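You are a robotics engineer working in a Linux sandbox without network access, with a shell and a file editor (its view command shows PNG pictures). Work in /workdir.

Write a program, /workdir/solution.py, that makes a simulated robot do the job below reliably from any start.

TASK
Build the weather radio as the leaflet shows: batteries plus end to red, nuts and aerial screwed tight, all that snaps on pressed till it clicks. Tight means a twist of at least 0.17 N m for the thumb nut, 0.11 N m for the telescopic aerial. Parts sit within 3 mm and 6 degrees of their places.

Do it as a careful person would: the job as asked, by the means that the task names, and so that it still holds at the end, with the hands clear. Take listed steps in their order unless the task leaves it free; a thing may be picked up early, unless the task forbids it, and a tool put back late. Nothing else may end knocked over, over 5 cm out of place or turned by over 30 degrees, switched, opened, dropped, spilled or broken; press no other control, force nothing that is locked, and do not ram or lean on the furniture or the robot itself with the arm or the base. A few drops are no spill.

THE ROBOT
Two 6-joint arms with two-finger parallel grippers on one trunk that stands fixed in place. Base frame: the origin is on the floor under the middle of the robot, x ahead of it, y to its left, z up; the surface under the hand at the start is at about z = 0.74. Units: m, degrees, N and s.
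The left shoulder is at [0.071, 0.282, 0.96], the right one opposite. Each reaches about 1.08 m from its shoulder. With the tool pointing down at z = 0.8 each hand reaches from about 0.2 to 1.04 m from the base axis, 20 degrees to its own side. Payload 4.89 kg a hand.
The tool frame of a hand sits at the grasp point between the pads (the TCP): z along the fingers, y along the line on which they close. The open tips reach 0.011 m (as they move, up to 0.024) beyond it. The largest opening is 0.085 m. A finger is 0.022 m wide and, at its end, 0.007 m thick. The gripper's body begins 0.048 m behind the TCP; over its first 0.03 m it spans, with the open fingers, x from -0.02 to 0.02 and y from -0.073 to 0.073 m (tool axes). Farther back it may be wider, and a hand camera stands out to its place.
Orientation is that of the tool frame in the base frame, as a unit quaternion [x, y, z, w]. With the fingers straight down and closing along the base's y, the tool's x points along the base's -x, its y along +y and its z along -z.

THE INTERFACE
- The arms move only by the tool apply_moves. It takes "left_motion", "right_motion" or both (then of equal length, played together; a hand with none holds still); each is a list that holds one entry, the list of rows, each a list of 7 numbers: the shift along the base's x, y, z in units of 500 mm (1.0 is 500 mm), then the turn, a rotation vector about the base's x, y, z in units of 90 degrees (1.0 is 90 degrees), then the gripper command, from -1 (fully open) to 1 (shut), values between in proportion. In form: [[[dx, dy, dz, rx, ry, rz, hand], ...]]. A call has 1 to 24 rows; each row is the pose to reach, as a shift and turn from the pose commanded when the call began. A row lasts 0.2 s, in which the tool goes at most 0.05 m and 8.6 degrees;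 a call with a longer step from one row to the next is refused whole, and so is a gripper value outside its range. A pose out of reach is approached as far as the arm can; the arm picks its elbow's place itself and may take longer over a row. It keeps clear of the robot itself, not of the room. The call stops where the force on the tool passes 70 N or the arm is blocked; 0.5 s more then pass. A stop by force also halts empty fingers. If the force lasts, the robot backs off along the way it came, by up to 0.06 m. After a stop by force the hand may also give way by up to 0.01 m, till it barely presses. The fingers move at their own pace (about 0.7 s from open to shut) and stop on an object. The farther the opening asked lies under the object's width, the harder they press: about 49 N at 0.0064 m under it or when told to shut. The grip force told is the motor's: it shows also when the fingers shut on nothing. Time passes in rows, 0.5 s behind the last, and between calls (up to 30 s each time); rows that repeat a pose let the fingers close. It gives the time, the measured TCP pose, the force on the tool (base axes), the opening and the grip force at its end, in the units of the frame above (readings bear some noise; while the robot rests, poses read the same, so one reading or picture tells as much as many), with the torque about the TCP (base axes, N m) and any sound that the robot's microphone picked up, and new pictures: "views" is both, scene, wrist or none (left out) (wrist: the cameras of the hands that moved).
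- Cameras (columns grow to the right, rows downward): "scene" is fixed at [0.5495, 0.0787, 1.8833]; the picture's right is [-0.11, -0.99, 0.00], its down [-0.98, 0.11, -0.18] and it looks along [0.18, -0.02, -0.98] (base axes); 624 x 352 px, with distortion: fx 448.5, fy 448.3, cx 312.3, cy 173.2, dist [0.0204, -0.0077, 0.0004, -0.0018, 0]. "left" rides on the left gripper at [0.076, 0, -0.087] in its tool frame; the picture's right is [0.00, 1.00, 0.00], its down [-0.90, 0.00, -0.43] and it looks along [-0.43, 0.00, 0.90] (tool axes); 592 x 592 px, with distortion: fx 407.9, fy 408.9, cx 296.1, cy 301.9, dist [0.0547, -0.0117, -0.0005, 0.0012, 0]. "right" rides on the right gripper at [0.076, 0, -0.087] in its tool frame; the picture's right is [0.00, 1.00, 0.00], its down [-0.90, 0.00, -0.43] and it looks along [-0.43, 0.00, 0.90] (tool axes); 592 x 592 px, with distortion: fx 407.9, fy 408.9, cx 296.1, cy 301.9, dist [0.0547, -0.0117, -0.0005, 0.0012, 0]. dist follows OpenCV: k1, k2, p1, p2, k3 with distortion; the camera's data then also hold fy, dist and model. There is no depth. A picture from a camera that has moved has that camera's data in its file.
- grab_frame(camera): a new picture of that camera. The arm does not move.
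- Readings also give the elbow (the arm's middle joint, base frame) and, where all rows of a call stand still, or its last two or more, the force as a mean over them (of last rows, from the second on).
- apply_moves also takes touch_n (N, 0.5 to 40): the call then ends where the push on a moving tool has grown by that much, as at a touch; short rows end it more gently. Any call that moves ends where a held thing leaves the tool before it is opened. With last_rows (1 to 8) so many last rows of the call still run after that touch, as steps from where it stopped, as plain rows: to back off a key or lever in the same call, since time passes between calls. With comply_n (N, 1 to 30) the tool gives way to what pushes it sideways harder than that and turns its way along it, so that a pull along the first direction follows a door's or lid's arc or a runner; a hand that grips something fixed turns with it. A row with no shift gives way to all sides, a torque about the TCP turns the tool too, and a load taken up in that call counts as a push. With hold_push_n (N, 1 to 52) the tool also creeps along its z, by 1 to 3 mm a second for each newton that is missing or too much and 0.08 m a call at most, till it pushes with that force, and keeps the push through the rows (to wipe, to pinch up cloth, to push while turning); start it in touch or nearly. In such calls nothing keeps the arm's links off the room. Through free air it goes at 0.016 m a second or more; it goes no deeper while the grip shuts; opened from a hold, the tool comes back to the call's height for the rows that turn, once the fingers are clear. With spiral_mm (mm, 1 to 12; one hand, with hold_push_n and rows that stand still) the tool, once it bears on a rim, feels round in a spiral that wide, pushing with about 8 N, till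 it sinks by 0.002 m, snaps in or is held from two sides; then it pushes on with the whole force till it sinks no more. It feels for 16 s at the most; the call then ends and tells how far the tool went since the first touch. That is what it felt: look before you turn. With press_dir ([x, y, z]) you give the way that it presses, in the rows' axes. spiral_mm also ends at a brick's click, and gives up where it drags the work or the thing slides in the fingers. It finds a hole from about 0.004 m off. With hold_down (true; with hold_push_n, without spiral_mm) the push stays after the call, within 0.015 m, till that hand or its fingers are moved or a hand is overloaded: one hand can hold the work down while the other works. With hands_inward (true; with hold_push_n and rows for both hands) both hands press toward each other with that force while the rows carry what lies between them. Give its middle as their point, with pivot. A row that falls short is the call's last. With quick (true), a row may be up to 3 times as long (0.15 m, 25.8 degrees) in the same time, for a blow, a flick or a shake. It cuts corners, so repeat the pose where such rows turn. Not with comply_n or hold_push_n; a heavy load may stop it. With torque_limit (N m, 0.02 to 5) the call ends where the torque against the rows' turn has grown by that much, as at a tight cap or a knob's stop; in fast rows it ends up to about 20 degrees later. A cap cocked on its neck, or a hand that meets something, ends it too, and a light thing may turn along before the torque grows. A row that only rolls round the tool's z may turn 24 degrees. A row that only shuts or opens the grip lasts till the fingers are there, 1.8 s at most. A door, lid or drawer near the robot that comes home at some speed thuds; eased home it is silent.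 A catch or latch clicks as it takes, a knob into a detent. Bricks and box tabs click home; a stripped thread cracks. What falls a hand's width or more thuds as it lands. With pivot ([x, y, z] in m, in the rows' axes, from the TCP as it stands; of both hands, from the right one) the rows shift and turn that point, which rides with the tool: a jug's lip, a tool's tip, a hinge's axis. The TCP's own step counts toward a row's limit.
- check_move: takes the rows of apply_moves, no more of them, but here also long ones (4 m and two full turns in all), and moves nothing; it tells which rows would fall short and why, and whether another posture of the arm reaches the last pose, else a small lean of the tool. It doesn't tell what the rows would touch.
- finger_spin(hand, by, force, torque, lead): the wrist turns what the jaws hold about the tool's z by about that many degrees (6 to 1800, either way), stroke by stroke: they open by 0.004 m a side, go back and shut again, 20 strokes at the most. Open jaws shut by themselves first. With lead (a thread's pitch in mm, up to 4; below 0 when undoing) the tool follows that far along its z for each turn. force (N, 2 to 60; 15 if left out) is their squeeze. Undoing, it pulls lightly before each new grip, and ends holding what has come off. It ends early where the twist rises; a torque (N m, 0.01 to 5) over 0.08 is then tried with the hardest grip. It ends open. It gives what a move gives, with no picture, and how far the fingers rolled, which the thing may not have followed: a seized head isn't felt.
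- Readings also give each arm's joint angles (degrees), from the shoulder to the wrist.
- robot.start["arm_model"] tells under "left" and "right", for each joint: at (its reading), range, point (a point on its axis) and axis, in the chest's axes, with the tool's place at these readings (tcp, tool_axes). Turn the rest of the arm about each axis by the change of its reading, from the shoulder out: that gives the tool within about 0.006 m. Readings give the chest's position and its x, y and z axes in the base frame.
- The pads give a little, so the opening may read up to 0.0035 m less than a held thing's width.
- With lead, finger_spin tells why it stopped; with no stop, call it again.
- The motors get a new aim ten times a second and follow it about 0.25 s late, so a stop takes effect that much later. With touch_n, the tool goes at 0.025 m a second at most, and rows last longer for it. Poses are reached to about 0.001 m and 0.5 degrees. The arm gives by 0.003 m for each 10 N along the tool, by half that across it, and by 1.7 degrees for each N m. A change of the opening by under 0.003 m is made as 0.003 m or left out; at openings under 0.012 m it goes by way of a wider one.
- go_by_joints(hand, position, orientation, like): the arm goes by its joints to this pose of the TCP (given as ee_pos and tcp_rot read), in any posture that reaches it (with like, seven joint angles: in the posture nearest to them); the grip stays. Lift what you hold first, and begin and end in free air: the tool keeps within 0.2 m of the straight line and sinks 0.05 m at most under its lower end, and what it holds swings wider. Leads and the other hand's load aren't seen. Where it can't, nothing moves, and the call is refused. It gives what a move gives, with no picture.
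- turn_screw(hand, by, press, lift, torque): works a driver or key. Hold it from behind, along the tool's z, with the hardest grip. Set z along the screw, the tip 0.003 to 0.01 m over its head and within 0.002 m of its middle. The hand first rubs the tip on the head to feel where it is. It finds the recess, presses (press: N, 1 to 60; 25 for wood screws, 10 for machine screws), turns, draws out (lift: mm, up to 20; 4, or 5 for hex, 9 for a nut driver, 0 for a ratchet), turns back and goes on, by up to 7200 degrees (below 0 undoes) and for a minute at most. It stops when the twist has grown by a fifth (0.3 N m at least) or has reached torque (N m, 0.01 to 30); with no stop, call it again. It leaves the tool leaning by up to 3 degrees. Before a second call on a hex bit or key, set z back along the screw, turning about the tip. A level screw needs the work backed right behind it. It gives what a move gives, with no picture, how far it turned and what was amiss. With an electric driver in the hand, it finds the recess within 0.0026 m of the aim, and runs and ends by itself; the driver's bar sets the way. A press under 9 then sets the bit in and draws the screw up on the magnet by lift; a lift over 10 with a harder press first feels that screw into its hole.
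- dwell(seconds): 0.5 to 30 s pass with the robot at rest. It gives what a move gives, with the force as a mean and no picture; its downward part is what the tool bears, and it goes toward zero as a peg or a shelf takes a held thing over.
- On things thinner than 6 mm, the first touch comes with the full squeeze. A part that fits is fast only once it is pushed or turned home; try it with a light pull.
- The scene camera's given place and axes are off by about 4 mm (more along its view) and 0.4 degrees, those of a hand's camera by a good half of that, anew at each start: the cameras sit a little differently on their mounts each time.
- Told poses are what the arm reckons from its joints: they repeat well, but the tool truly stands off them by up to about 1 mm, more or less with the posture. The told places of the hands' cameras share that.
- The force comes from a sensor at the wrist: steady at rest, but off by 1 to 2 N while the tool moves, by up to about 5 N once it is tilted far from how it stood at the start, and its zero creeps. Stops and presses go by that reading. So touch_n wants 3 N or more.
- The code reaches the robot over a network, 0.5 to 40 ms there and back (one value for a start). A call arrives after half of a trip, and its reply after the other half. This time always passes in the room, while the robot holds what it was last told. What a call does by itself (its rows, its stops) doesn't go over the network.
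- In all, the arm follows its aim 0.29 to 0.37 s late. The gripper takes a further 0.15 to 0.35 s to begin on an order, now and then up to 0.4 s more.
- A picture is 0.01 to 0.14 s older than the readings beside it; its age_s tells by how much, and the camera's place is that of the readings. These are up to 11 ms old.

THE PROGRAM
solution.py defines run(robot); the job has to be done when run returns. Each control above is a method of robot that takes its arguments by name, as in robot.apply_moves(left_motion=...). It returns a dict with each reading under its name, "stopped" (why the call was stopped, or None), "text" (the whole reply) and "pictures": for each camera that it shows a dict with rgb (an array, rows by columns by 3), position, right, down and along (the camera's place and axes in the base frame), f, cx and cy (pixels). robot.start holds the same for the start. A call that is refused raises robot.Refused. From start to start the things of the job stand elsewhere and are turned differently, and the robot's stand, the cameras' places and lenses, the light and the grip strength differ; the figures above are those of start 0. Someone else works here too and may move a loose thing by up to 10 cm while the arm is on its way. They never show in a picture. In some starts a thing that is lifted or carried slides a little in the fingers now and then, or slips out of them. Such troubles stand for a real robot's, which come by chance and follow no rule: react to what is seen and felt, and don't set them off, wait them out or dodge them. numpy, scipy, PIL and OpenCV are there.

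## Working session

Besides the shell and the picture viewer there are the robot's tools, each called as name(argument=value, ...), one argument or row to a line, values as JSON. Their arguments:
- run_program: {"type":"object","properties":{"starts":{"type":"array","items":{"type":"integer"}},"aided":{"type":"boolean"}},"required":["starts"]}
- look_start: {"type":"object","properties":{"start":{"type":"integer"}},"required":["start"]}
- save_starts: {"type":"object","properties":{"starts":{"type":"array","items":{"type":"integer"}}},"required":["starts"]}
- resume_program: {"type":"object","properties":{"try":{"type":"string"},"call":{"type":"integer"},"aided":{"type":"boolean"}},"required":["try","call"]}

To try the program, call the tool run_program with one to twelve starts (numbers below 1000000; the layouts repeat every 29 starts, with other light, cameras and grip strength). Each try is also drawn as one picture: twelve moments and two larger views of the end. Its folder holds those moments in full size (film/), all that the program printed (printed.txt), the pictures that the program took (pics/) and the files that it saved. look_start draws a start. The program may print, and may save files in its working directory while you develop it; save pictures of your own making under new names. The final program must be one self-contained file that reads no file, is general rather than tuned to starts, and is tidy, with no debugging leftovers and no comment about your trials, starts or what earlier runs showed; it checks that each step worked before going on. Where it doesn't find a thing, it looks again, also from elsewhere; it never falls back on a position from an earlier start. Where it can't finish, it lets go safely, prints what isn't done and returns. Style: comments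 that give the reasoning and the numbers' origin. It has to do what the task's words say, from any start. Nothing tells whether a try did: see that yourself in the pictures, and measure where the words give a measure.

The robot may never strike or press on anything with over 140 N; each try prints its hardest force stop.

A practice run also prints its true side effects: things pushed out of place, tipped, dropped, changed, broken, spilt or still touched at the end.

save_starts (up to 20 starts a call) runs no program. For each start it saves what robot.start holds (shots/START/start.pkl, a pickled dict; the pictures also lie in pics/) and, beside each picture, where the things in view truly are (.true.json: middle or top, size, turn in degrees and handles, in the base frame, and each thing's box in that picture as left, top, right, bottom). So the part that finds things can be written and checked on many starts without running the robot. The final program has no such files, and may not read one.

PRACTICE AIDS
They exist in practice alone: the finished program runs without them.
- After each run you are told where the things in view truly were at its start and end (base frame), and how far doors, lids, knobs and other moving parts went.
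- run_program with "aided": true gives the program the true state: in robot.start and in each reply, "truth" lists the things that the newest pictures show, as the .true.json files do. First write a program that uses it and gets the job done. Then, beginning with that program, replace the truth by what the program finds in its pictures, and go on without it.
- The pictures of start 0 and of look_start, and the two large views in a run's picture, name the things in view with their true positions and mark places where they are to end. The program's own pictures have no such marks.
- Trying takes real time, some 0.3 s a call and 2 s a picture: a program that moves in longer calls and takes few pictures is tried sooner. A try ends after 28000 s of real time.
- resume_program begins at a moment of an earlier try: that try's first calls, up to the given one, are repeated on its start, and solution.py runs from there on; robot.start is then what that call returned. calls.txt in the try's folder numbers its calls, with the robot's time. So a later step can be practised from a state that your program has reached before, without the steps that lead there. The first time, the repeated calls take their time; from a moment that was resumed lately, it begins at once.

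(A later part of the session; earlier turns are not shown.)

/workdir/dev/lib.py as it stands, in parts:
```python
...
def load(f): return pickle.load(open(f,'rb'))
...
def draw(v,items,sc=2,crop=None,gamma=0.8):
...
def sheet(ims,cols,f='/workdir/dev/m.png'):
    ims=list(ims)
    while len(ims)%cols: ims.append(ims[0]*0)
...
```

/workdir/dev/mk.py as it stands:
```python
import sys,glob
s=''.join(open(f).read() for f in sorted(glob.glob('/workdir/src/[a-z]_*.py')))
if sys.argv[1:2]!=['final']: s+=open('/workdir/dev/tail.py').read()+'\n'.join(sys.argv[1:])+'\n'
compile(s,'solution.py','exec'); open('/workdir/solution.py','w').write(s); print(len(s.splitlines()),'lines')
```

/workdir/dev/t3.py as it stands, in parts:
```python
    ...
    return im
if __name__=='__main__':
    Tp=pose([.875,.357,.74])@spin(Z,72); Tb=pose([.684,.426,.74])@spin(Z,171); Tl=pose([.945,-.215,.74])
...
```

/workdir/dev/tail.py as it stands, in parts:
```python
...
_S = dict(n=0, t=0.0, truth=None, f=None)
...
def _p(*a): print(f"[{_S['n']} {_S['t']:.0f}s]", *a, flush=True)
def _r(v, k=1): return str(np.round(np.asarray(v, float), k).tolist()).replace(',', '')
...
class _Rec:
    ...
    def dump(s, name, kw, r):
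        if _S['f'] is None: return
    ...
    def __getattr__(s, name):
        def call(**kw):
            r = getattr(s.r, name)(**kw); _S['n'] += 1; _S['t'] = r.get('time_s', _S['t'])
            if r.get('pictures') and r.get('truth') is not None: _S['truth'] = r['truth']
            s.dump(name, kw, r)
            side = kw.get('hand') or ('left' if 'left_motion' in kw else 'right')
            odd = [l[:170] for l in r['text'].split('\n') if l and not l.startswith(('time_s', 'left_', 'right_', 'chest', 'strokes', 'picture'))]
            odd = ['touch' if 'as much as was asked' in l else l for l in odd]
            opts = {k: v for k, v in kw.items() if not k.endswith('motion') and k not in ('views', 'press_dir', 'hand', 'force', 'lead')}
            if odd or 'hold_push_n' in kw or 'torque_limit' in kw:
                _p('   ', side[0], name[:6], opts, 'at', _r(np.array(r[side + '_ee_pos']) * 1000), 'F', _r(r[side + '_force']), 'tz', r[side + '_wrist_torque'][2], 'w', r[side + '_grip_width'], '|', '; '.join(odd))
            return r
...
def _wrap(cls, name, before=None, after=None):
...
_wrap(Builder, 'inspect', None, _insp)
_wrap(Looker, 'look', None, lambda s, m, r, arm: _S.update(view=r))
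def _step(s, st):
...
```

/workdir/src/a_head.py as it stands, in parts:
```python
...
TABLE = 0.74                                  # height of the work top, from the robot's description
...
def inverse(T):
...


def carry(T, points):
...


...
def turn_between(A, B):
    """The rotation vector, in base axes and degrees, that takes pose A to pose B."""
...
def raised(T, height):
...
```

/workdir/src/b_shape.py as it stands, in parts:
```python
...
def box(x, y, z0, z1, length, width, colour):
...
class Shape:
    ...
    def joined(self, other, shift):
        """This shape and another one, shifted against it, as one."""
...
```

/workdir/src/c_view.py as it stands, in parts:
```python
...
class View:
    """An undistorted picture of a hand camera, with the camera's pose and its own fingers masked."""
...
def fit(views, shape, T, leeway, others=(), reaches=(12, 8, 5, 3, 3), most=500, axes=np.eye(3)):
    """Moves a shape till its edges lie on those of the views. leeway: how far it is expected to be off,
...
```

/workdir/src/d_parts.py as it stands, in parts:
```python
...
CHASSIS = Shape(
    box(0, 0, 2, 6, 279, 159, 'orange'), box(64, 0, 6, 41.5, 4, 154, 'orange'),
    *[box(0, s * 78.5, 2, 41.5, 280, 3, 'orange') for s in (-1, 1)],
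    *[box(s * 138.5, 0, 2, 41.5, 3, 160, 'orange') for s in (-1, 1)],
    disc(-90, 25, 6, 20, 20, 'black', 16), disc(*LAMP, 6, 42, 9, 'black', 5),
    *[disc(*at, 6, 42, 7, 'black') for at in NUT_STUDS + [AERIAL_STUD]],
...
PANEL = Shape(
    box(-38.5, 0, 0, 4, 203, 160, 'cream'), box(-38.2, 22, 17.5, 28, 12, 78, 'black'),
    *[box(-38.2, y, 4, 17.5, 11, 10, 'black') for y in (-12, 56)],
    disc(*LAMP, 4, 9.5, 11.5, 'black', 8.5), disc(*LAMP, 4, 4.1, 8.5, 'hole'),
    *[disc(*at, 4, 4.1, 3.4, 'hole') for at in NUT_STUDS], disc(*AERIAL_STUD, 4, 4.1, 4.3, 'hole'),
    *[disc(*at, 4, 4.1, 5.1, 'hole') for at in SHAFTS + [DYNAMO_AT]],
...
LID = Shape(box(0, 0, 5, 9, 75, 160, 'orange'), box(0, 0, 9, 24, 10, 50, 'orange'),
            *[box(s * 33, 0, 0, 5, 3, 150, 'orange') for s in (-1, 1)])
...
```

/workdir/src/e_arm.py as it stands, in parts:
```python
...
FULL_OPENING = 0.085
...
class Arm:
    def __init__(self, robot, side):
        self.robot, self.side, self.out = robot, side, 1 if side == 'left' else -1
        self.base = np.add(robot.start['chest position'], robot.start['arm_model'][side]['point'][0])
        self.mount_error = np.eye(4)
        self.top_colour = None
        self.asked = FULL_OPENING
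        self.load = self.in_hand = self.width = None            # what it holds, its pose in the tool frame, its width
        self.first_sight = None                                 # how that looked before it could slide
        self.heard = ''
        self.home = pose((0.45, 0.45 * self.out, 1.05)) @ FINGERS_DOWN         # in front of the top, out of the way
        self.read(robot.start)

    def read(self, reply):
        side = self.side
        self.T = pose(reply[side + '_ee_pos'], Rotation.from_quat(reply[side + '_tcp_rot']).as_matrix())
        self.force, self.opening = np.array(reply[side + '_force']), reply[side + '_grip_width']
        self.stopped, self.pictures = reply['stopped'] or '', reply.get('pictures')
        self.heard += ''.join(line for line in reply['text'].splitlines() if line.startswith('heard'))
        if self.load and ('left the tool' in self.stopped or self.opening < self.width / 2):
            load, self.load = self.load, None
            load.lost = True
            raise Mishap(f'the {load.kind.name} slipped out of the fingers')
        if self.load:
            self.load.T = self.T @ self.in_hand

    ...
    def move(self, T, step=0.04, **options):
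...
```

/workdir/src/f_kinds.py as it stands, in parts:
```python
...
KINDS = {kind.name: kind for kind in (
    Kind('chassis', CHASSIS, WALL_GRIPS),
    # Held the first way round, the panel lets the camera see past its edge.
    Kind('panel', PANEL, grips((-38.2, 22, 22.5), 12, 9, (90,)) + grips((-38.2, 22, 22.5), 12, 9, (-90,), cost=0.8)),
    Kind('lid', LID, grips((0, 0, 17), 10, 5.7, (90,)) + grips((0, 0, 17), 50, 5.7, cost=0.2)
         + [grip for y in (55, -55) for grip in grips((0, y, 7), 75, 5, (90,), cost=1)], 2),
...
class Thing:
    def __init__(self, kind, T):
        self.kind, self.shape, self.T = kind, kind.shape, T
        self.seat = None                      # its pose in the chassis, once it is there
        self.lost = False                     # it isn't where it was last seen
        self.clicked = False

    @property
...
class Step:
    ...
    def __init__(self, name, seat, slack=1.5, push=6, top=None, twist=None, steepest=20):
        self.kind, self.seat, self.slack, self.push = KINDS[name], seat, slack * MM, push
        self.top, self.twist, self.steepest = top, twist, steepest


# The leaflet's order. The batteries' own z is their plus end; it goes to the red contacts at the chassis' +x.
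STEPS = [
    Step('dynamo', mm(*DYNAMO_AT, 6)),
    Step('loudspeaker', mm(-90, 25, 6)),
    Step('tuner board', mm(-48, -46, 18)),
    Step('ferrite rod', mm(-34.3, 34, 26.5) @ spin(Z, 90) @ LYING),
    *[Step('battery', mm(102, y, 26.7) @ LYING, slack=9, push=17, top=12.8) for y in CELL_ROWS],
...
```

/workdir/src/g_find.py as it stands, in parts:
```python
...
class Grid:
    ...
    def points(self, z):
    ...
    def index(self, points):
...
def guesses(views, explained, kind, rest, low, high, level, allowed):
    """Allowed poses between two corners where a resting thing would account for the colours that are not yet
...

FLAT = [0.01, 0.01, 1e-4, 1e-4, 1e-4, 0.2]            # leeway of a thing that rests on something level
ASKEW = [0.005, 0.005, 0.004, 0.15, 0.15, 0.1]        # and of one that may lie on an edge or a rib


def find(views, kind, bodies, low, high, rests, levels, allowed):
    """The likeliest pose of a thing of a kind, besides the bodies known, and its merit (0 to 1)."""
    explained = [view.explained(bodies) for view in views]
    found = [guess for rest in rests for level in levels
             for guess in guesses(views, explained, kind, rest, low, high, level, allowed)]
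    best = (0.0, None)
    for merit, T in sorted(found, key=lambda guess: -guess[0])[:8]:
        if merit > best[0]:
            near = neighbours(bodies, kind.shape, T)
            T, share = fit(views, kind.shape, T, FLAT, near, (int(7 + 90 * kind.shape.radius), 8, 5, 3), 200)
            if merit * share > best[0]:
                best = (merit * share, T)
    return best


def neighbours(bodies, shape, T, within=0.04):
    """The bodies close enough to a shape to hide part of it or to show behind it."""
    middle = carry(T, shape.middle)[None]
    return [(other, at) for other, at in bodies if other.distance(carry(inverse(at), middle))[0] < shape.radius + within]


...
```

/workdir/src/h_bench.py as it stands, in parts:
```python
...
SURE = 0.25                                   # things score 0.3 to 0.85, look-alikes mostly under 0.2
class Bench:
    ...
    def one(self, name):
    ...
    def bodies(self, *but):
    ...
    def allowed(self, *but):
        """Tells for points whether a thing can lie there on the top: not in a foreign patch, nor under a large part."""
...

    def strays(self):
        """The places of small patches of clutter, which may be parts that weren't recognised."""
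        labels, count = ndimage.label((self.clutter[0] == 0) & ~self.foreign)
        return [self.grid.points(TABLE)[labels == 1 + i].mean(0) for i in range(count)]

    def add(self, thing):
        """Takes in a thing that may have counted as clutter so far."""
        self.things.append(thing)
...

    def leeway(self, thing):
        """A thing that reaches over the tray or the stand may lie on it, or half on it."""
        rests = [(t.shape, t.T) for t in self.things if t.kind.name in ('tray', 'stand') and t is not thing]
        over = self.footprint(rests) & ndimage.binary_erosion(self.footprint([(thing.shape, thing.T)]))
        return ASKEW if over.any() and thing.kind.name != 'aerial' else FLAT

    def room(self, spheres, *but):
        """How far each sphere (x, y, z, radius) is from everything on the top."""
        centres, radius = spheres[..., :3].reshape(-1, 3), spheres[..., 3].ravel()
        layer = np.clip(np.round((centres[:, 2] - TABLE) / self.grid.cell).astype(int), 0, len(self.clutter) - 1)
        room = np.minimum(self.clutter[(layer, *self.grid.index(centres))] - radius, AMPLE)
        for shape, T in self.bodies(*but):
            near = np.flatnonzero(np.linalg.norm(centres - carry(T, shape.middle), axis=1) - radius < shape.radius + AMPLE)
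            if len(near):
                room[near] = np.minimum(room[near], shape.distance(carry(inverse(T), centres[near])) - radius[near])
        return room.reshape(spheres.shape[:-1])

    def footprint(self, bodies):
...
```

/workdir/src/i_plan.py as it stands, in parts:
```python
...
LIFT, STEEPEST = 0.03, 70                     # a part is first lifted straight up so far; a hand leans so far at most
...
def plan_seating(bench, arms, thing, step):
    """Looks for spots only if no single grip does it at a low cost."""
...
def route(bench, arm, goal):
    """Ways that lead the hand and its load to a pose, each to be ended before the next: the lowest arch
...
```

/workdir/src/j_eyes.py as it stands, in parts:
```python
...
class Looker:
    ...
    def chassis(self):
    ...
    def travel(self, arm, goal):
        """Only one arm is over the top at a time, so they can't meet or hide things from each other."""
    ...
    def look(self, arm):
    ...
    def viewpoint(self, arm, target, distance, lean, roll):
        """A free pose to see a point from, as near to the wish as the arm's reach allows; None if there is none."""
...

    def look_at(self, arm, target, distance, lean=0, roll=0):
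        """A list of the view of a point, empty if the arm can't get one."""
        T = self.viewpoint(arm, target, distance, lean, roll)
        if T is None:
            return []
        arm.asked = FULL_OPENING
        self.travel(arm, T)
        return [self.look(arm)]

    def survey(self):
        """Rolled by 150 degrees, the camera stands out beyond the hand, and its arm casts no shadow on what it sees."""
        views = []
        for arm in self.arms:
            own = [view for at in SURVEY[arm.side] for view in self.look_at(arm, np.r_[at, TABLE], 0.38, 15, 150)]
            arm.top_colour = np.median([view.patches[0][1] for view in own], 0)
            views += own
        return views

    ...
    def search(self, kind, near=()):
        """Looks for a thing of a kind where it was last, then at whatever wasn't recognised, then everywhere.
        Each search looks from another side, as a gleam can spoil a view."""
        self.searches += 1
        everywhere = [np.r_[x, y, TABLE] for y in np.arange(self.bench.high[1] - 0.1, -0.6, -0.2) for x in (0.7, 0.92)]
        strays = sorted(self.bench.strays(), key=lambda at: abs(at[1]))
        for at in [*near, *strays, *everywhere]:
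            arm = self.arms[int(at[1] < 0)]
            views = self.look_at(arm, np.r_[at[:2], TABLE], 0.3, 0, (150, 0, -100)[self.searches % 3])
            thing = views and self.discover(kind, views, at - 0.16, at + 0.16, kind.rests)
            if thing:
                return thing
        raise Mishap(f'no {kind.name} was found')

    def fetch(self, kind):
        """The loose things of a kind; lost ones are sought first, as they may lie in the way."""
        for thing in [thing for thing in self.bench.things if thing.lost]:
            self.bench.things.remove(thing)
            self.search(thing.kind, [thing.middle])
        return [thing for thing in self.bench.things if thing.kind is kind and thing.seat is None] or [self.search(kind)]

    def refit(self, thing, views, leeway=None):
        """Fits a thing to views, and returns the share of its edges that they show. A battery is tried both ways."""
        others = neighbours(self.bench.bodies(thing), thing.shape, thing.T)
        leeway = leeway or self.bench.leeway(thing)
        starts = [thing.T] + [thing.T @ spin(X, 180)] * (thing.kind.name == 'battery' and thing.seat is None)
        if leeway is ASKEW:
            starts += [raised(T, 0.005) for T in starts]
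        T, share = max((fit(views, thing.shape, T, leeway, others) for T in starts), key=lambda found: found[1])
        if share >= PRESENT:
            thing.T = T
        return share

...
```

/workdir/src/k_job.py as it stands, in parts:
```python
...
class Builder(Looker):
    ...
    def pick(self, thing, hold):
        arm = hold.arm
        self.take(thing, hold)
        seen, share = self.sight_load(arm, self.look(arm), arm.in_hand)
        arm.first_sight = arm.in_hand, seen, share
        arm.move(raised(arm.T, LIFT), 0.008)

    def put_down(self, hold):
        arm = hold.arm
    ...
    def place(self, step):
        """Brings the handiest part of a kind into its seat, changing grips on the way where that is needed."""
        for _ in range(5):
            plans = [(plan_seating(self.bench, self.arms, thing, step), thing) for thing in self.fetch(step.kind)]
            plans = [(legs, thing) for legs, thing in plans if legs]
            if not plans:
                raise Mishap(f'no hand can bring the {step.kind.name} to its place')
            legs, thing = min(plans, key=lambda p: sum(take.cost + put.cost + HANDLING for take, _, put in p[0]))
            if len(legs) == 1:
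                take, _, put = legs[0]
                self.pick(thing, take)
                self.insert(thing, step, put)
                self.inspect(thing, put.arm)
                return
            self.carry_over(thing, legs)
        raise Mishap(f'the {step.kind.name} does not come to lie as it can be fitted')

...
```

```bash
cd /workdir && sed -i "s/if l and not l.startswith(('time_s'/if l and 'joints allow' not in l and not l.startswith(('time_s'/" dev/tail.py && f(){ sed -E 's/(left|right) joints allow[^]]*\];? ?//' $1 | grep -v -E 'apply_ \{\} at.*\| $'; }; f runs/019_start58/printed.txt | cut -c1-200 | head -90; ls runs/019_start58 runs/019_start58/pics | head -30
```

```text
[20 43s]   find chassis 0.27 [0.815 0.044 0.768]
[33 74s]   find panel 0.66 [0.875 0.358 0.754]
[33 74s]   find lid 0.78 [0.945 -0.215 0.752]
[33 74s]   find stand 0.60 [0.654 -0.191 0.752]
[33 74s]   find tray 0.77 [0.833 -0.215 0.744]
[33 74s]   find tuner board 0.72 [0.684 0.426 0.76]
[33 74s]   find loudspeaker 0.49 [0.685 0.011 0.756]
[33 74s]   find dynamo 0.67 [0.741 -0.286 0.766]
[33 74s]   find ferrite rod 0.75 [0.714 -0.366 0.748]
[33 74s]   find battery 0.47 [0.885 -0.363 0.753]
[33 74s]   find battery 0.46 [0.953 0.077 0.753]
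[33 74s]   find battery 0.43 [0.676 0.078 0.753]
[33 74s]   find tuning knob 0.61 [0.612 0.111 0.748]
[33 74s]   find cap 0.63 [0.726 0.233 0.754]
[33 74s]   find crank 0.60 [0.637 0.18 0.749]
[33 74s]   find thumb nut 0.71 [0.734 -0.2 0.747]
[33 74s]   find thumb nut 0.62 [0.616 -0.004 0.747]
[33 74s]   find small knob 0.79 [0.95 0.172 0.748]
[33 74s]   find small knob 0.74 [0.954 -0.029 0.748]
[33 74s]   find aerial 0.55 [0.664 -0.248 0.815]
[33 74s]   find bulb 0.49 [0.647 -0.3 0.747]
[33 74s] STEP 0 dynamo cpu 18
[33 74s]  take dynamo r lean 0 w 40 open 62 cost 0.0 at [0.741 -0.286 0.772]
[36 98s]   refit dynamo 1 share 0.83 [-0.7 0.3 -0.0][-0.0 -0.0 0.2]  TRUE-me [1.0 1.0 -0.0] yaw 19.0 tilt 0 z [0.74, 0.793]
[37 100s]     r apply_ {'touch_n': 6} at [740.7 -285.2 807.5] F [-0.1 0.3 0.4] tz 0.01 w 0.0622 | 
[38 101s]   refit dynamo 2 share 0.77 [0.0 -0.1 -0.0][0.0 -0.0 -0.2]  TRUE-me [1.0 1.0 -0.0] yaw 19.0 tilt 0 z [0.74, 0.793]
[39 103s]     r apply_ {'touch_n': 6} at [740.1 -285.6 771.4] F [-0.3 -0.6 -0.1] tz 0.02 w 0.0625 | 
[40 105s]   gripped 40.0 F [-0.2 -0.6 0.0]
[41 106s]   sight share 0.60 [-1.5 -0.0 2.3][0.1 0.4 -0.1]  TRUE-me [1.0 0.0 1.0] yaw 19.0 tilt 0 z [0.74, 0.793]
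[42 108s]  insert dynamo r lean 0 w 40 open 48 cost 0.5 at [0.851 0.025 0.776]
[46 113s]   sight share 0.68 [-0.4 0.2 0.4][0.2 0.2 0.1]  TRUE-me [1.0 0.0 1.0] yaw 0.0 tilt 0 z [0.789, 0.843]
[46 113s]   refit chassis 1 share 0.76 [-0.1 -0.5 0.0][0.0 -0.0 0.0] 
[48 116s]     r apply_ {'touch_n': 6} at [851.5 24.7 792.4] F [-0.7 -0.4 -0.4] tz 0.02 w 0.04 | 
[49 118s]     r apply_ {'touch_n': 4} at [851.2 25.4 777.8] F [-1.5 0.2 1.2] tz 0.03 w 0.04 | touch
[50 120s]     r apply_ {'hold_push_n': 6} at [851.3 25.3 777.7] F [-2.4 -0.8 4.2] tz 0.04 w 0.04 | 
[52 121s]   eased z 778.1 F [-0.6 0.7 -0.1]
[52 121s]   lowered False [-0.6 0.2 1.9][-0.2 -0.3 0.0] F [-0.7 0.4 -0.4] 
[55 125s]   sight share 0.71 [-0.3 0.1 0.5][0.1 0.1 0.1]  TRUE-me [-0.0 0.0 1.0] yaw 0.0 tilt 0 z [0.79, 0.843]
[55 125s]   refit chassis 1 share 0.76 [0.0 0.1 0.0][0.0 -0.0 -0.0] 
[57 128s]     r apply_ {'touch_n': 6} at [851.2 25.3 793.0] F [-0.2 -0.2 -0.4] tz 0.02 w 0.04 | 
[58 130s]     r apply_ {'touch_n': 4} at [851.2 24.9 780.0] F [0.2 -0.3 -0.2] tz 0.04 w 0.04 | touch
[59 131s]     r apply_ {'hold_push_n': 6} at [851.6 25.0 780.0] F [-1.2 0.8 5.0] tz 0.01 w 0.04 | 
[60 148s]     r apply_ {'hold_push_n': 8, 'spiral_mm': 3} at [845.4 21.9 779.8] F [0.7 1.3 6.7] tz -0.04 w 0.04 | the right tool went since the first touch: [-0.0062, -0.0033, -0.0001]
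[61 149s]   eased z 779.9 F [3.0 2.8 0.7]
[61 149s]   lowered False [3.2 -6.2 3.6][0.3 0.1 -0.2] F [2.4 2.7 0.1] 
[64 152s]   sight share 0.64 [-0.4 0.2 2.9][-0.1 0.4 0.2]  TRUE-me [0.0 1.0 -1.0] yaw 0.0 tilt 0 z [0.788, 0.841]
[64 152s]   SLID [-0.4 0.2 2.9][-0.1 0.4 0.2]  TRUE-me [-0.0 1.0 2.0] yaw 0.0 tilt 0 z [0.788, 0.841]
[64 152s]   refit chassis 1 share 0.79 [-5.3 -2.4 0.0][0.0 -0.0 -0.2] 
[65 154s]     r apply_ {} at [845.9 21.8 824.2] F [-1.2 0.2 -0.5] tz 0.02 w 0.0292 | stopped in row 1 (right hand): the held thing left the tool; the commanded pose is now the measured one
Trouble: the dynamo slipped out of the fingers.
[65 154s] RECOVER
[67 157s] STEP 0 dynamo cpu 18
[67 157s] SEARCH dynamo
[70 167s]   find dynamo 0.03 [0.992 -0.101 0.767]
[72 171s]   find dynamo 0.02 [0.961 0.47 0.766]
[75 178s]   find dynamo 0.03 [0.769 -0.526 0.767]
[77 181s]   find dynamo 0.02 [0.758 -0.527 0.766]
[79 183s]   find dynamo 0.10 [0.882 -0.733 0.766]
[81 187s]   find dynamo 0.08 [0.887 -0.749 0.766]
[85 194s]   find dynamo 0.07 [0.747 -0.532 0.766]
[89 200s]   find dynamo 0.12 [0.888 -0.714 0.766]
[93 209s]   find dynamo 0.00 
[95 212s]   find dynamo 0.00 
[97 216s]   find dynamo 0.00 
[99 219s]   find dynamo 0.00 
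[101 222s]   find dynamo 0.05 [0.863 -0.128 0.767]
[103 225s]   find dynamo 0.02 [0.993 -0.1 0.766]
[106 235s]   find dynamo 0.03 [0.803 -0.161 0.767]
[108 238s]   find dynamo 0.04 [0.827 -0.254 0.766]
[110 241s]   find dynamo 0.06 [0.755 -0.525 0.766]
[112 244s]   find dynamo 0.03 [0.874 -0.529 0.766]
Trouble: the right hand has no free way.
[112 244s] RECOVER
[112 244s] STEP 0 dynamo cpu 22
[112 244s] SEARCH dynamo
[115 254s]   find dynamo 0.00 
[118 262s]   find dynamo 0.03 [0.761 -0.529 0.766]
[120 265s]   find dynamo 0.05 [0.888 -0.688 0.767]
[122 267s]   find dynamo 0.06 [0.892 -0.72 0.766]
[124 271s]   find dynamo 0.05 [0.765 -0.529 0.766]
Trouble: the right hand has no free way.
[124 271s] RECOVER
[124 271s] STEP 0 dynamo cpu 23
[124 271s] SEARCH dynamo
[127 280s]   find dynamo 0.01 [1.226 0.528 0.767]
[130 290s]   find dynamo 0.04 [0.762 -0.53 0.766]
[132 292s]   find dynamo 0.06 [0.766 -0.53 0.766]
[134 295s]   find dynamo 0.03 [0.776 -0.676 0.766]
[136 297s]   find dynamo 0.04 [0.792 -0.675 0.766]
[140 304s]   find dynamo 0.05 [0.753 -0.534 0.766]
runs/019_start58:
calls.txt
film
film.png
pics
printed.txt
solution.py

runs/019_start58/pics:
000_left.json
000_left.png
000_right.json
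000_right.png
000_scene.json
000_scene.png
004_left.json
004_left.png
006_left.json
006_left.png
009_left.json
009_left.png
011_left.json
011_left.png
015_right.json
015_right.png
018_right.json
018_right.png
021_right.json
021_right.png
023_right.json
```

```bash
cd /workdir && f(){ sed -E 's/(left|right) joints allow[^]]*\];? ?//' $1 | grep -v -E 'apply_ \{\} at.*\| $'; }; f runs/019_start60/printed.txt | cut -c1-200 | sed -n 22,90p
```

```text
[33 76s] STEP 0 dynamo cpu 18
[33 76s]  take chassis l lean 0 w 3 open 25 cost 0.0 at [0.897 0.187 0.789]
[35 94s]   refit chassis 1 share 0.72 [-0.7 0.7 0.0][-0.0 -0.0 -0.1] 
[36 96s]     l apply_ {'touch_n': 6} at [895.9 187.8 823.6] F [-0.1 0.2 -0.3] tz 0.01 w 0.0248 | 
[37 97s]   refit chassis 2 share 0.65 [0.1 0.2 0.1][0.0 -0.0 -0.1] 
[38 100s]     l apply_ {'touch_n': 6} at [895.9 186.6 788.0] F [0.2 0.0 0.1] tz 0.0 w 0.0248 | 
[39 101s]   gripped 2.8 F [-0.1 -0.2 -0.1]
[43 107s]   refit chassis 1 share 0.71 [1.4 1.3 0.0][0.0 -0.0 0.1] 
[43 107s]  take dynamo r lean 15 w 40 open 62 cost 0.1 at [0.785 -0.231 0.774]
[47 117s]   refit dynamo 1 share 0.80 [-0.2 0.5 -0.0][0.0 -0.0 -0.2]  TRUE-me [0.0 1.0 -0.0] yaw 142.0 tilt 0 z [0.74, 0.793]
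[48 120s]     r apply_ {'touch_n': 6} at [779.4 -237.3 807.5] F [0.3 -0.3 0.5] tz 0.04 w 0.0623 | 
[49 120s]   refit dynamo 2 share 0.72 [-0.1 -0.1 -0.0][0.0 -0.0 -0.0]  TRUE-me [1.0 1.0 -0.0] yaw 142.0 tilt 0 z [0.74, 0.793]
[50 123s]     r apply_ {'touch_n': 6} at [784.8 -230.9 774.2] F [-0.7 -0.5 0.4] tz 0.01 w 0.0623 | 
[51 125s]   gripped 40.0 F [-0.3 0.3 0.3]
[52 126s]   sight share 0.74 [-0.9 -0.5 2.7][-0.1 0.1 -0.1]  TRUE-me [1.0 1.0 1.0] yaw 142.0 tilt 0 z [0.74, 0.793]
[53 127s]  insert dynamo r lean 15 w 40 open 48 cost 0.5 at [0.883 0.056 0.778]
[57 132s]   sight share 0.66 [-0.6 0.0 0.1][-0.1 0.6 0.1]  TRUE-me [1.0 0.0 1.0] yaw 102.0 tilt 0 z [0.789, 0.842]
[57 132s]   refit chassis 1 share 0.65 [1.2 -0.2 0.0][0.0 -0.0 0.1] 
[59 135s]     r apply_ {'touch_n': 6} at [883.8 56.0 793.5] F [0.6 -0.3 -0.9] tz 0.06 w 0.04 | 
[60 136s]     r apply_ {'touch_n': 4} at [884.2 56.0 786.9] F [-0.4 0.5 0.7] tz 0.03 w 0.04 | touch
[61 138s]     r apply_ {'hold_push_n': 6} at [884.3 56.2 786.8] F [-1.2 -0.9 5.5] tz 0.01 w 0.04 | 
[62 142s]     r apply_ {'hold_push_n': 8, 'spiral_mm': 3} at [883.4 56.1 780.0] F [-0.1 -0.1 0.7] tz 0.0 w 0.04 | the right tool went since the first touch: [-0.0007, -0.0001, -0.0067]; stopped in row
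[63 143s]   eased z 780.7 F [0.0 1.0 0.8]
[63 143s]   lowered False [-0.8 -0.4 2.9][-0.3 -0.0 0.3] F [-0.7 0.1 -0.6] 
[66 146s]   sight share 0.70 [-0.5 -0.0 -0.3][-0.1 0.4 0.1]  TRUE-me [0.0 0.0 0.0] yaw 103.0 tilt 0 z [0.789, 0.842]
[66 146s]   refit chassis 1 share 0.62 [0.1 0.0 0.1][0.0 -0.0 -0.0] 
[68 149s]     r apply_ {'touch_n': 6} at [884.4 56.3 794.4] F [0.0 -0.3 -0.4] tz 0.05 w 0.04 | 
[69 150s]     r apply_ {'touch_n': 4} at [884.8 55.7 786.9] F [0.4 0.0 0.2] tz 0.04 w 0.04 | touch
[70 152s]     r apply_ {'hold_push_n': 6} at [884.3 55.7 786.8] F [-0.2 -0.1 4.7] tz 0.04 w 0.04 | 
[71 156s]     r apply_ {'hold_push_n': 8, 'spiral_mm': 3} at [883.0 54.7 780.3] F [-0.4 -0.1 0.7] tz 0.03 w 0.04 | the right tool went since the first touch: [-0.0012, -0.001, -0.0067]; stopped in row
[72 157s]   eased z 780.9 F [-0.2 0.1 0.9]
[72 157s]   lowered False [0.5 -1.2 3.0][-0.4 0.4 0.3] F [-0.1 0.0 -0.6] 
[75 160s]   sight share 0.70 [-0.1 0.1 -0.0][-0.2 0.4 0.2]  TRUE-me [0.0 0.0 0.0] yaw 102.0 tilt 0 z [0.788, 0.841]
[75 160s]   refit chassis 1 share 0.64 [-0.4 -0.2 0.1][0.0 -0.0 0.0] 
[77 163s]     r apply_ {'touch_n': 6} at [883.6 55.3 794.1] F [-0.2 -0.2 -0.1] tz 0.04 w 0.04 | 
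[78 165s]     r apply_ {'touch_n': 4} at [883.9 55.5 786.9] F [-0.8 0.0 0.8] tz 0.04 w 0.04 | touch
[79 167s]     r apply_ {'hold_push_n': 6} at [884.2 55.7 786.8] F [-1.6 0.0 4.3] tz 0.03 w 0.04 | 
[80 170s]     r apply_ {'hold_push_n': 8, 'spiral_mm': 3} at [882.4 56.0 779.8] F [-0.7 -1.0 0.7] tz 0.05 w 0.04 | the right tool went since the first touch: [-0.0017, 0.0002, -0.0068]; stopped in row
[80 170s]   eased z 779.8 F [-0.3 -1.5 1.8]
[80 170s]   lowered False [-1.0 -1.3 1.8][0.1 0.1 0.0] F [-0.7 -1.0 0.7] 
Trouble: the dynamo does not go into its place.
[81 172s] RECOVER
[81 172s]  put_down r lean 15 w 40 open 62 cost 0.1 at [0.768 -0.415 0.774]
[85 178s]   sight share 0.74 [-0.5 -0.3 0.1][-0.0 -0.0 -0.1]  TRUE-me [1.0 -0.0 0.0] yaw 90.0 tilt 0 z [0.77, 0.823]
[87 182s]     r apply_ {'touch_n': 4} at [768.7 -415.5 774.0] F [-0.6 -1.1 0.0] tz 0.07 w 0.04 | touch
[89 185s] STEP 0 dynamo cpu 19
[89 185s]  take dynamo r lean 15 w 40 open 62 cost 0.1 at [0.769 -0.416 0.774]
[91 187s]   refit dynamo 1 share 0.80 [0.7 -0.1 -0.0][0.0 -0.0 0.2]  TRUE-me [0.0 1.0 -0.0] yaw 90.0 tilt 0 z [0.74, 0.793]
[92 189s]     r apply_ {'touch_n': 6} at [760.1 -415.5 808.4] F [-0.8 0.1 0.4] tz 0.03 w 0.062 | 
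[93 190s]   refit dynamo 2 share 0.74 [-0.1 -0.0 -0.0][0.0 -0.0 -0.0]  TRUE-me [0.0 1.0 -0.0] yaw 90.0 tilt 0 z [0.74, 0.793]
[94 192s]     r apply_ {'touch_n': 6} at [769.5 -415.1 774.1] F [-0.7 0.1 0.1] tz 0.03 w 0.062 | 
[95 194s]   gripped 40.0 F [-1.0 0.0 0.6]
[96 195s]   sight share 0.71 [-0.8 -0.5 2.7][0.0 0.1 -0.2]  TRUE-me [-0.0 0.0 1.0] yaw 90.0 tilt 0 z [0.74, 0.793]
[97 196s]  insert dynamo r lean 15 w 40 open 48 cost 0.5 at [0.884 0.055 0.778]
[101 202s]   sight share 0.71 [0.1 0.0 -0.1][-0.2 0.7 0.1]  TRUE-me [1.0 0.0 1.0] yaw 102.0 tilt 0 z [0.789, 0.842]
[101 202s]   refit chassis 1 share 0.63 [-0.1 0.3 0.0][0.0 -0.0 -0.1] 
[103 205s]     r apply_ {'touch_n': 6} at [884.3 55.4 794.1] F [0.0 -0.8 -0.4] tz 0.06 w 0.04 | 
[104 207s]     r apply_ {'touch_n': 4} at [883.8 55.9 780.2] F [-1.2 -0.2 0.8] tz 0.04 w 0.04 | touch
[105 209s]     r apply_ {'hold_push_n': 6} at [883.4 55.9 780.2] F [-0.2 -0.3 5.7] tz 0.02 w 0.04 | 
[106 221s]     r apply_ {'hold_push_n': 8, 'spiral_mm': 3} at [874.9 57.3 780.0] F [-0.9 -6.2 2.4] tz 0.14 w 0.04 | the right tool went since the first touch: [-0.0082, 0.0015, -0.0002]
[108 223s]   eased z 780.1 F [1.6 -5.2 -0.5]
[108 223s]   lowered False [-3.6 -8.1 2.1][0.3 -0.6 -0.9] F [1.7 -5.5 -1.4] 
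[111 226s]   sight share 0.55 [0.3 -0.2 -0.2][-0.3 1.6 -0.0]  TRUE-me [1.0 0.0 0.0] yaw 102.0 tilt 0 z [0.789, 0.842]
[111 226s]   sight share 0.55 [-6.3 -0.2 -0.7][-0.3 2.2 -0.1]  TRUE-me [1.0 0.0 0.0] yaw 102.0 tilt 0 z [0.789, 0.842]
[111 226s]   sight share 0.22 [1.1 -0.1 -0.5][-0.0 19.2 0.1]  TRUE-me [1.0 0.0 0.0] yaw 102.0 tilt 0 z [0.789, 0.842]
[111 226s]   sight share 0.50 [-0.2 -0.1 -6.5][-0.3 1.4 0.2]  TRUE-me [1.0 0.0 0.0] yaw 102.0 tilt 0 z [0.789, 0.842]
[111 226s]   sight share 0.50 [-1.9 -0.2 -0.7][-0.2 -11.1 -0.3]  TRUE-me [1.0 0.0 0.0] yaw 102.0 tilt 0 z [0.789, 0.842]
[111 226s]   sight share 0.51 [2.8 -0.1 0.7][-0.3 15.8 0.1]  TRUE-me [1.0 0.0 0.0] yaw 102.0 tilt 0 z [0.789, 0.842]
[111 226s]   SLID [0.2 -0.2 -0.3][-0.3 1.6 -0.0]  TRUE-me [1.0 0.0 -0.0] yaw 102.0 tilt 0 z [0.789, 0.842]
```

```bash
cd /workdir && cat > dev/ed.py <<'E'
def sub(f,a,b):
    f=f if f.startswith('/') else '/workdir/src/'+f
    s=open(f).read(); assert s.count(a)>=1,(f,a); open(f,'w').write(s.replace(a,b,1))
def between(f,a,b,new):
    """replace from the start of a up to (not including) b"""
    f=f if f.startswith('/') else '/workdir/src/'+f
    s=open(f).read(); i=s.index(a); j=len(s) if b is None else s.index(b,i+1); open(f,'w').write(s[:i]+new+s[j:])
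E
cd dev && python - <<'E'
from ed import *
sub('d_parts.py',"    box(0, 0, 2, 6, 279, 159, 'orange'), ","    box(0, 0, 0, 2, 200, 100, 'black'), box(0, 0, 2, 6, 279, 159, 'orange'), ")
between('g_find.py','FLAT = [','def neighbours','''FLAT = [0.01, 0.01, 1e-4, 1e-4, 1e-4, 0.2]            # leeway of a thing that rests on something level
ASKEW = [0.008, 0.008, 0.006, 0.2, 0.2, 0.2]          # and of one that may lie on an edge or a rib


def find(views, kind, bodies, low, high, rests, levels, allowed, leeway=FLAT):
    """The likeliest pose of a thing of a kind, besides the bodies known, and its merit (0 to 1)."""
    explained = [view.explained(bodies) for view in views]
    found = [guess for rest in rests for level in levels
             for guess in guesses(views, explained, kind, rest, low, high, level, allowed)]
    best = (0.0, None)
    for merit, T in sorted(found, key=lambda guess: -guess[0])[:8 * len(levels)]:
        if merit > best[0]:
            near = neighbours(bodies, kind.shape, T)
            T, share = fit(views, kind.shape, T, leeway, near, (int(7 + 90 * kind.shape.radius), 8, 5, 3), 200)
            if merit * share > best[0]:
                best = (merit * share, T)
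    return best


''')
between('h_bench.py','    def strays','    def add','''    def strays(self):
        """The places of small patches of clutter amid the kit, which may be parts that weren't recognised."""
        labels, count = ndimage.label((self.clutter[0] == 0) & ~self.foreign)
        places = [self.grid.points(TABLE)[labels == 1 + i].mean(0) for i in range(count)]
        return [at for at in places if at[0] < 1.1 and abs(at[1]) < 0.5]

''')
between('h_bench.py','    def leeway','    def room','''    def leeway(self, thing):
        """A thing that reaches over another one may lie on it, or half on it."""
        if thing.kind.name in ('chassis', 'aerial'):
            return FLAT
        own = ndimage.binary_erosion(self.footprint([(thing.shape, thing.T)]))
        return ASKEW if thing.fallen or (own & self.footprint(self.bodies(thing))).any() else FLAT

''')
sub('f_kinds.py',"        self.clicked = False\n","        self.fallen = self.clicked = False\n")
sub('e_arm.py',"load.lost = True\n","load.lost = load.fallen = True\n")
between('j_eyes.py','    def look_at','    def survey','''    def look_at(self, arm, target, distance, lean=0, roll=0):
        """A list of the view of a point, empty if the arm can't get one."""
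        arm.asked = FULL_OPENING
        T = self.viewpoint(arm, target, distance, lean, roll)
        if T is None or route(self.bench, arm, T) is None:
            return []
        self.travel(arm, T)
        return [self.look(arm)]

''')
between('j_eyes.py','    def fetch','    def refit','''    def trace(self, thing):
        """Finds a thing that has fallen, from two sides, since it may lie at any height and tilt."""
        bench, at = self.bench, thing.middle
        arm = min(self.arms, key=lambda arm: np.linalg.norm(arm.T[:3, 3] - at))
        views = [view for roll in (-80, 80) for view in self.look_at(arm, np.r_[at[:2], TABLE + 0.02], 0.28, 0, roll)]
        levels = TABLE + np.array([0.003, 0.025, 0.046])
        merit, T = find(views, thing.kind, bench.bodies(), at - 0.15, at + 0.15, thing.kind.rests, levels,
                        bench.allowed(*bench.things), ASKEW) if views else (0, None)
        if merit < SURE:
            return None
        thing.T, thing.lost = T, False
        self.refit(thing, views)
        bench.add(thing)
        return thing

    def fetch(self, kind):
        """The loose things of a kind; lost ones are sought first, as they may lie in the way."""
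        for thing in [thing for thing in self.bench.things if thing.lost]:
            self.bench.things.remove(thing)
            if not (thing.fallen and self.trace(thing)):
                self.search(thing.kind, [thing.middle])
        return [thing for thing in self.bench.things if thing.kind is kind and thing.seat is None] or [self.search(kind)]

''')
sub('j_eyes.py',"""        strays = sorted(self.bench.strays(), key=lambda at: abs(at[1]))
        for at in [*near, *strays, *everywhere]:""","""        for at in [*near, *self.bench.strays(), *everywhere]:""")
sub('k_job.py',"""        for _ in range(5):
            plans = [(plan_seating(self.bench, self.arms, thing, step), thing) for thing in self.fetch(step.kind)]
""","""        for _ in range(5):
            things = self.fetch(step.kind)
            for thing in things:
                if step.holds(inverse(self.chassis.T) @ thing.T):             # it has fallen right into its place
                    thing.seat = step.seat
                    return
            plans = [(plan_seating(self.bench, self.arms, thing, step), thing) for thing in things]
""")
sub('k_job.py',"""        arm.move(raised(arm.T, LIFT), 0.008)
""","""        arm.move(raised(arm.T, LIFT), 0.008)
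        thing.fallen = False
""")
sub('f_kinds.py',"""        self.top, self.twist, self.steepest = top, twist, steepest
""","""        self.top, self.twist, self.steepest = top, twist, steepest

    def holds(self, T):
        \"\"\"Whether a part at this pose in the chassis is in the seat; a round one's own turn is known to 7.5 degrees.\"\"\"
        shift = carry(T, self.kind.shape.middle) - carry(self.seat, self.kind.shape.middle)
        turn = min(np.linalg.norm(turn_between(self.seat @ alike, T)) for alike in self.kind.symmetries)
        return np.linalg.norm(shift[:2]) < 0.003 and -0.009 < shift[2] < self.slack + 0.0015 and turn < 9
""")
sub('/workdir/dev/tail.py',"_wrap(Looker, 'look', None, lambda s, m, r, arm: _S.update(view=r))","""def _snap(s, m, view, arm):
    _S['view'] = view; b = s.bench
    d = dict(n=_S['n'], side=arm.side, pic={k: v for k, v in arm.pictures[arm.side].items() if k != 'rgb'}, truth=_S['truth'], low=b.low, high=b.high, solids=s.chassis and s.chassis.shape.solids,
             things=[(t.kind.name, t.T, t.seat, t.lost, t.fallen) for t in b.things],
             arms=[dict({k: getattr(a, k) for k in ('T', 'opening', 'asked', 'mount_error', 'top_colour', 'in_hand', 'width', 'first_sight')}, load=a.load and b.things.index(a.load)) for a in s.arms])
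    if _S.get('cl') is not b.clutter: _S['cl'] = b.clutter; d['clutter'] = (np.packbits(b.clutter == 0), b.foreign, b.on_top)
    with open('snaps.pkl', 'ab') as f: _pk.dump(d, f)
_wrap(Looker, 'look', None, _snap)
_wrap(Looker, 'trace', lambda s, t: _p('TRACE', t.kind.name, _r(t.middle, 3)))""")
E
cat > R.py <<'E'
# offline access to a run's snapshots
from lib import *
from PIL import Image
def stream(f):
    with open(f,'rb') as h:
        while True:
            try: yield pickle.load(h)
            except EOFError: return
class FR: pass
_c={}
def rd(start,run=None): return sorted(glob.glob(f'/workdir/runs/{run or "*"}_start{start}'))[-1]
def snaps(d):
    if d not in _c: _c[d]=list(stream(d+'/snaps.pkl'))
    return _c[d]
def state(d,n,clutter=True):
    """builder and view at the picture of call n (or the last one before)"""
    S=snaps(d); i=max(k for k,s in enumerate(S) if s['n']<=n); s=S[i]
    r=FR(); r.start=next(stream(d+'/log.pkl'))[2]; B=Builder(r); b=B.bench
    b.low,b.high=s['low'],s['high']
    if b.low is None: s2=next(x for x in S if x['low'] is not None); b.low,b.high=s2['low'],s2['high']
    c=[x['clutter'] for x in S[:i+1] if 'clutter' in x][-1]
    b.foreign,b.on_top=c[1],c[2]
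    if clutter: b.clutter=ndimage.distance_transform_edt(np.unpackbits(c[0])[:b.clutter.size].reshape(b.clutter.shape)==0)*b.grid.cell; b.carved=True
    for name,T,seat,lost,fallen in s['things']:
        t=Thing(KINDS[name],T); t.seat,t.lost,t.fallen=seat,lost,fallen; b.things.append(t)
        if seat is not None and name!='chassis': t.seat=min((st.seat for st in STEPS),key=lambda x:np.abs(x-seat).sum())
    if s['solids'] is not None and len(s['solids'])!=len(CHASSIS.solids):
        B.chassis.shape=CHASSIS.joined(PANEL,STEPS[7].seat[:3,3])
        if not b.one('lid'): B.chassis.shape=B.chassis.shape.joined(LID,STEPS[8].seat[:3,3])
    for a,x in zip(B.arms,s['arms']):
        a.__dict__.update(x); a.load=None if x['load'] is None else b.things[x['load']]
        if a.top_colour is None: a.top_colour=next(y['arms'][a.side=='right']['top_colour'] for y in S if y['arms'][a.side=='right']['top_colour'] is not None)
    B.truth=s['truth']
    return B,viewof(d,s,B)
def picfile(d,s):
    S=snaps(d); fs=sorted((f for f in glob.glob(d+'/pics/*.png') if not os.path.basename(f).startswith('000')),key=lambda f:int(os.path.basename(f).split('_')[0]))
    f=fs[[x['n'] for x in S].index(s['n'])]; assert s['side'] in f; return f
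def viewof(d,s,B):
    if isinstance(s,int): s=[x for x in snaps(d) if x['n']<=s][-1]
    a=B.arms[s['side']=='right']; keep=a.T,a.opening; x=s['arms'][s['side']=='right']; a.T,a.opening=x['T'],x['opening']
    v=View(dict(s['pic'],rgb=np.array(Image.open(picfile(d,s)).convert('RGB'))),a,B.bench); a.T,a.opening=keep; return v
def label(im,t): cv2.putText(im,str(t),(4,18),0,.6,(0,255,255),2); return im
if __name__=='__main__':
    # python R.py start:n[:name,...] ... -> sheet of pictures with the outlines of the named things
    ims=[]
    for spec in sys.argv[1:]:
        st,n,*names=spec.split(':'); d=rd(st); B,v=state(d,int(n),False)
        items=[(t.shape,t.T,B.bench.bodies(t)) for t in B.bench.things if names and any(t.kind.name.startswith(x) for x in names[0].split(','))]
        ims.append(label(draw(v,items,1 if len(sys.argv)>3 else 1.6),spec))
    sheet(ims,min(3,len(ims)))
E
cd .. && python dev/mk.py STOP_AT=9 && python -c "import solution"
```

```text
1747 lines
```

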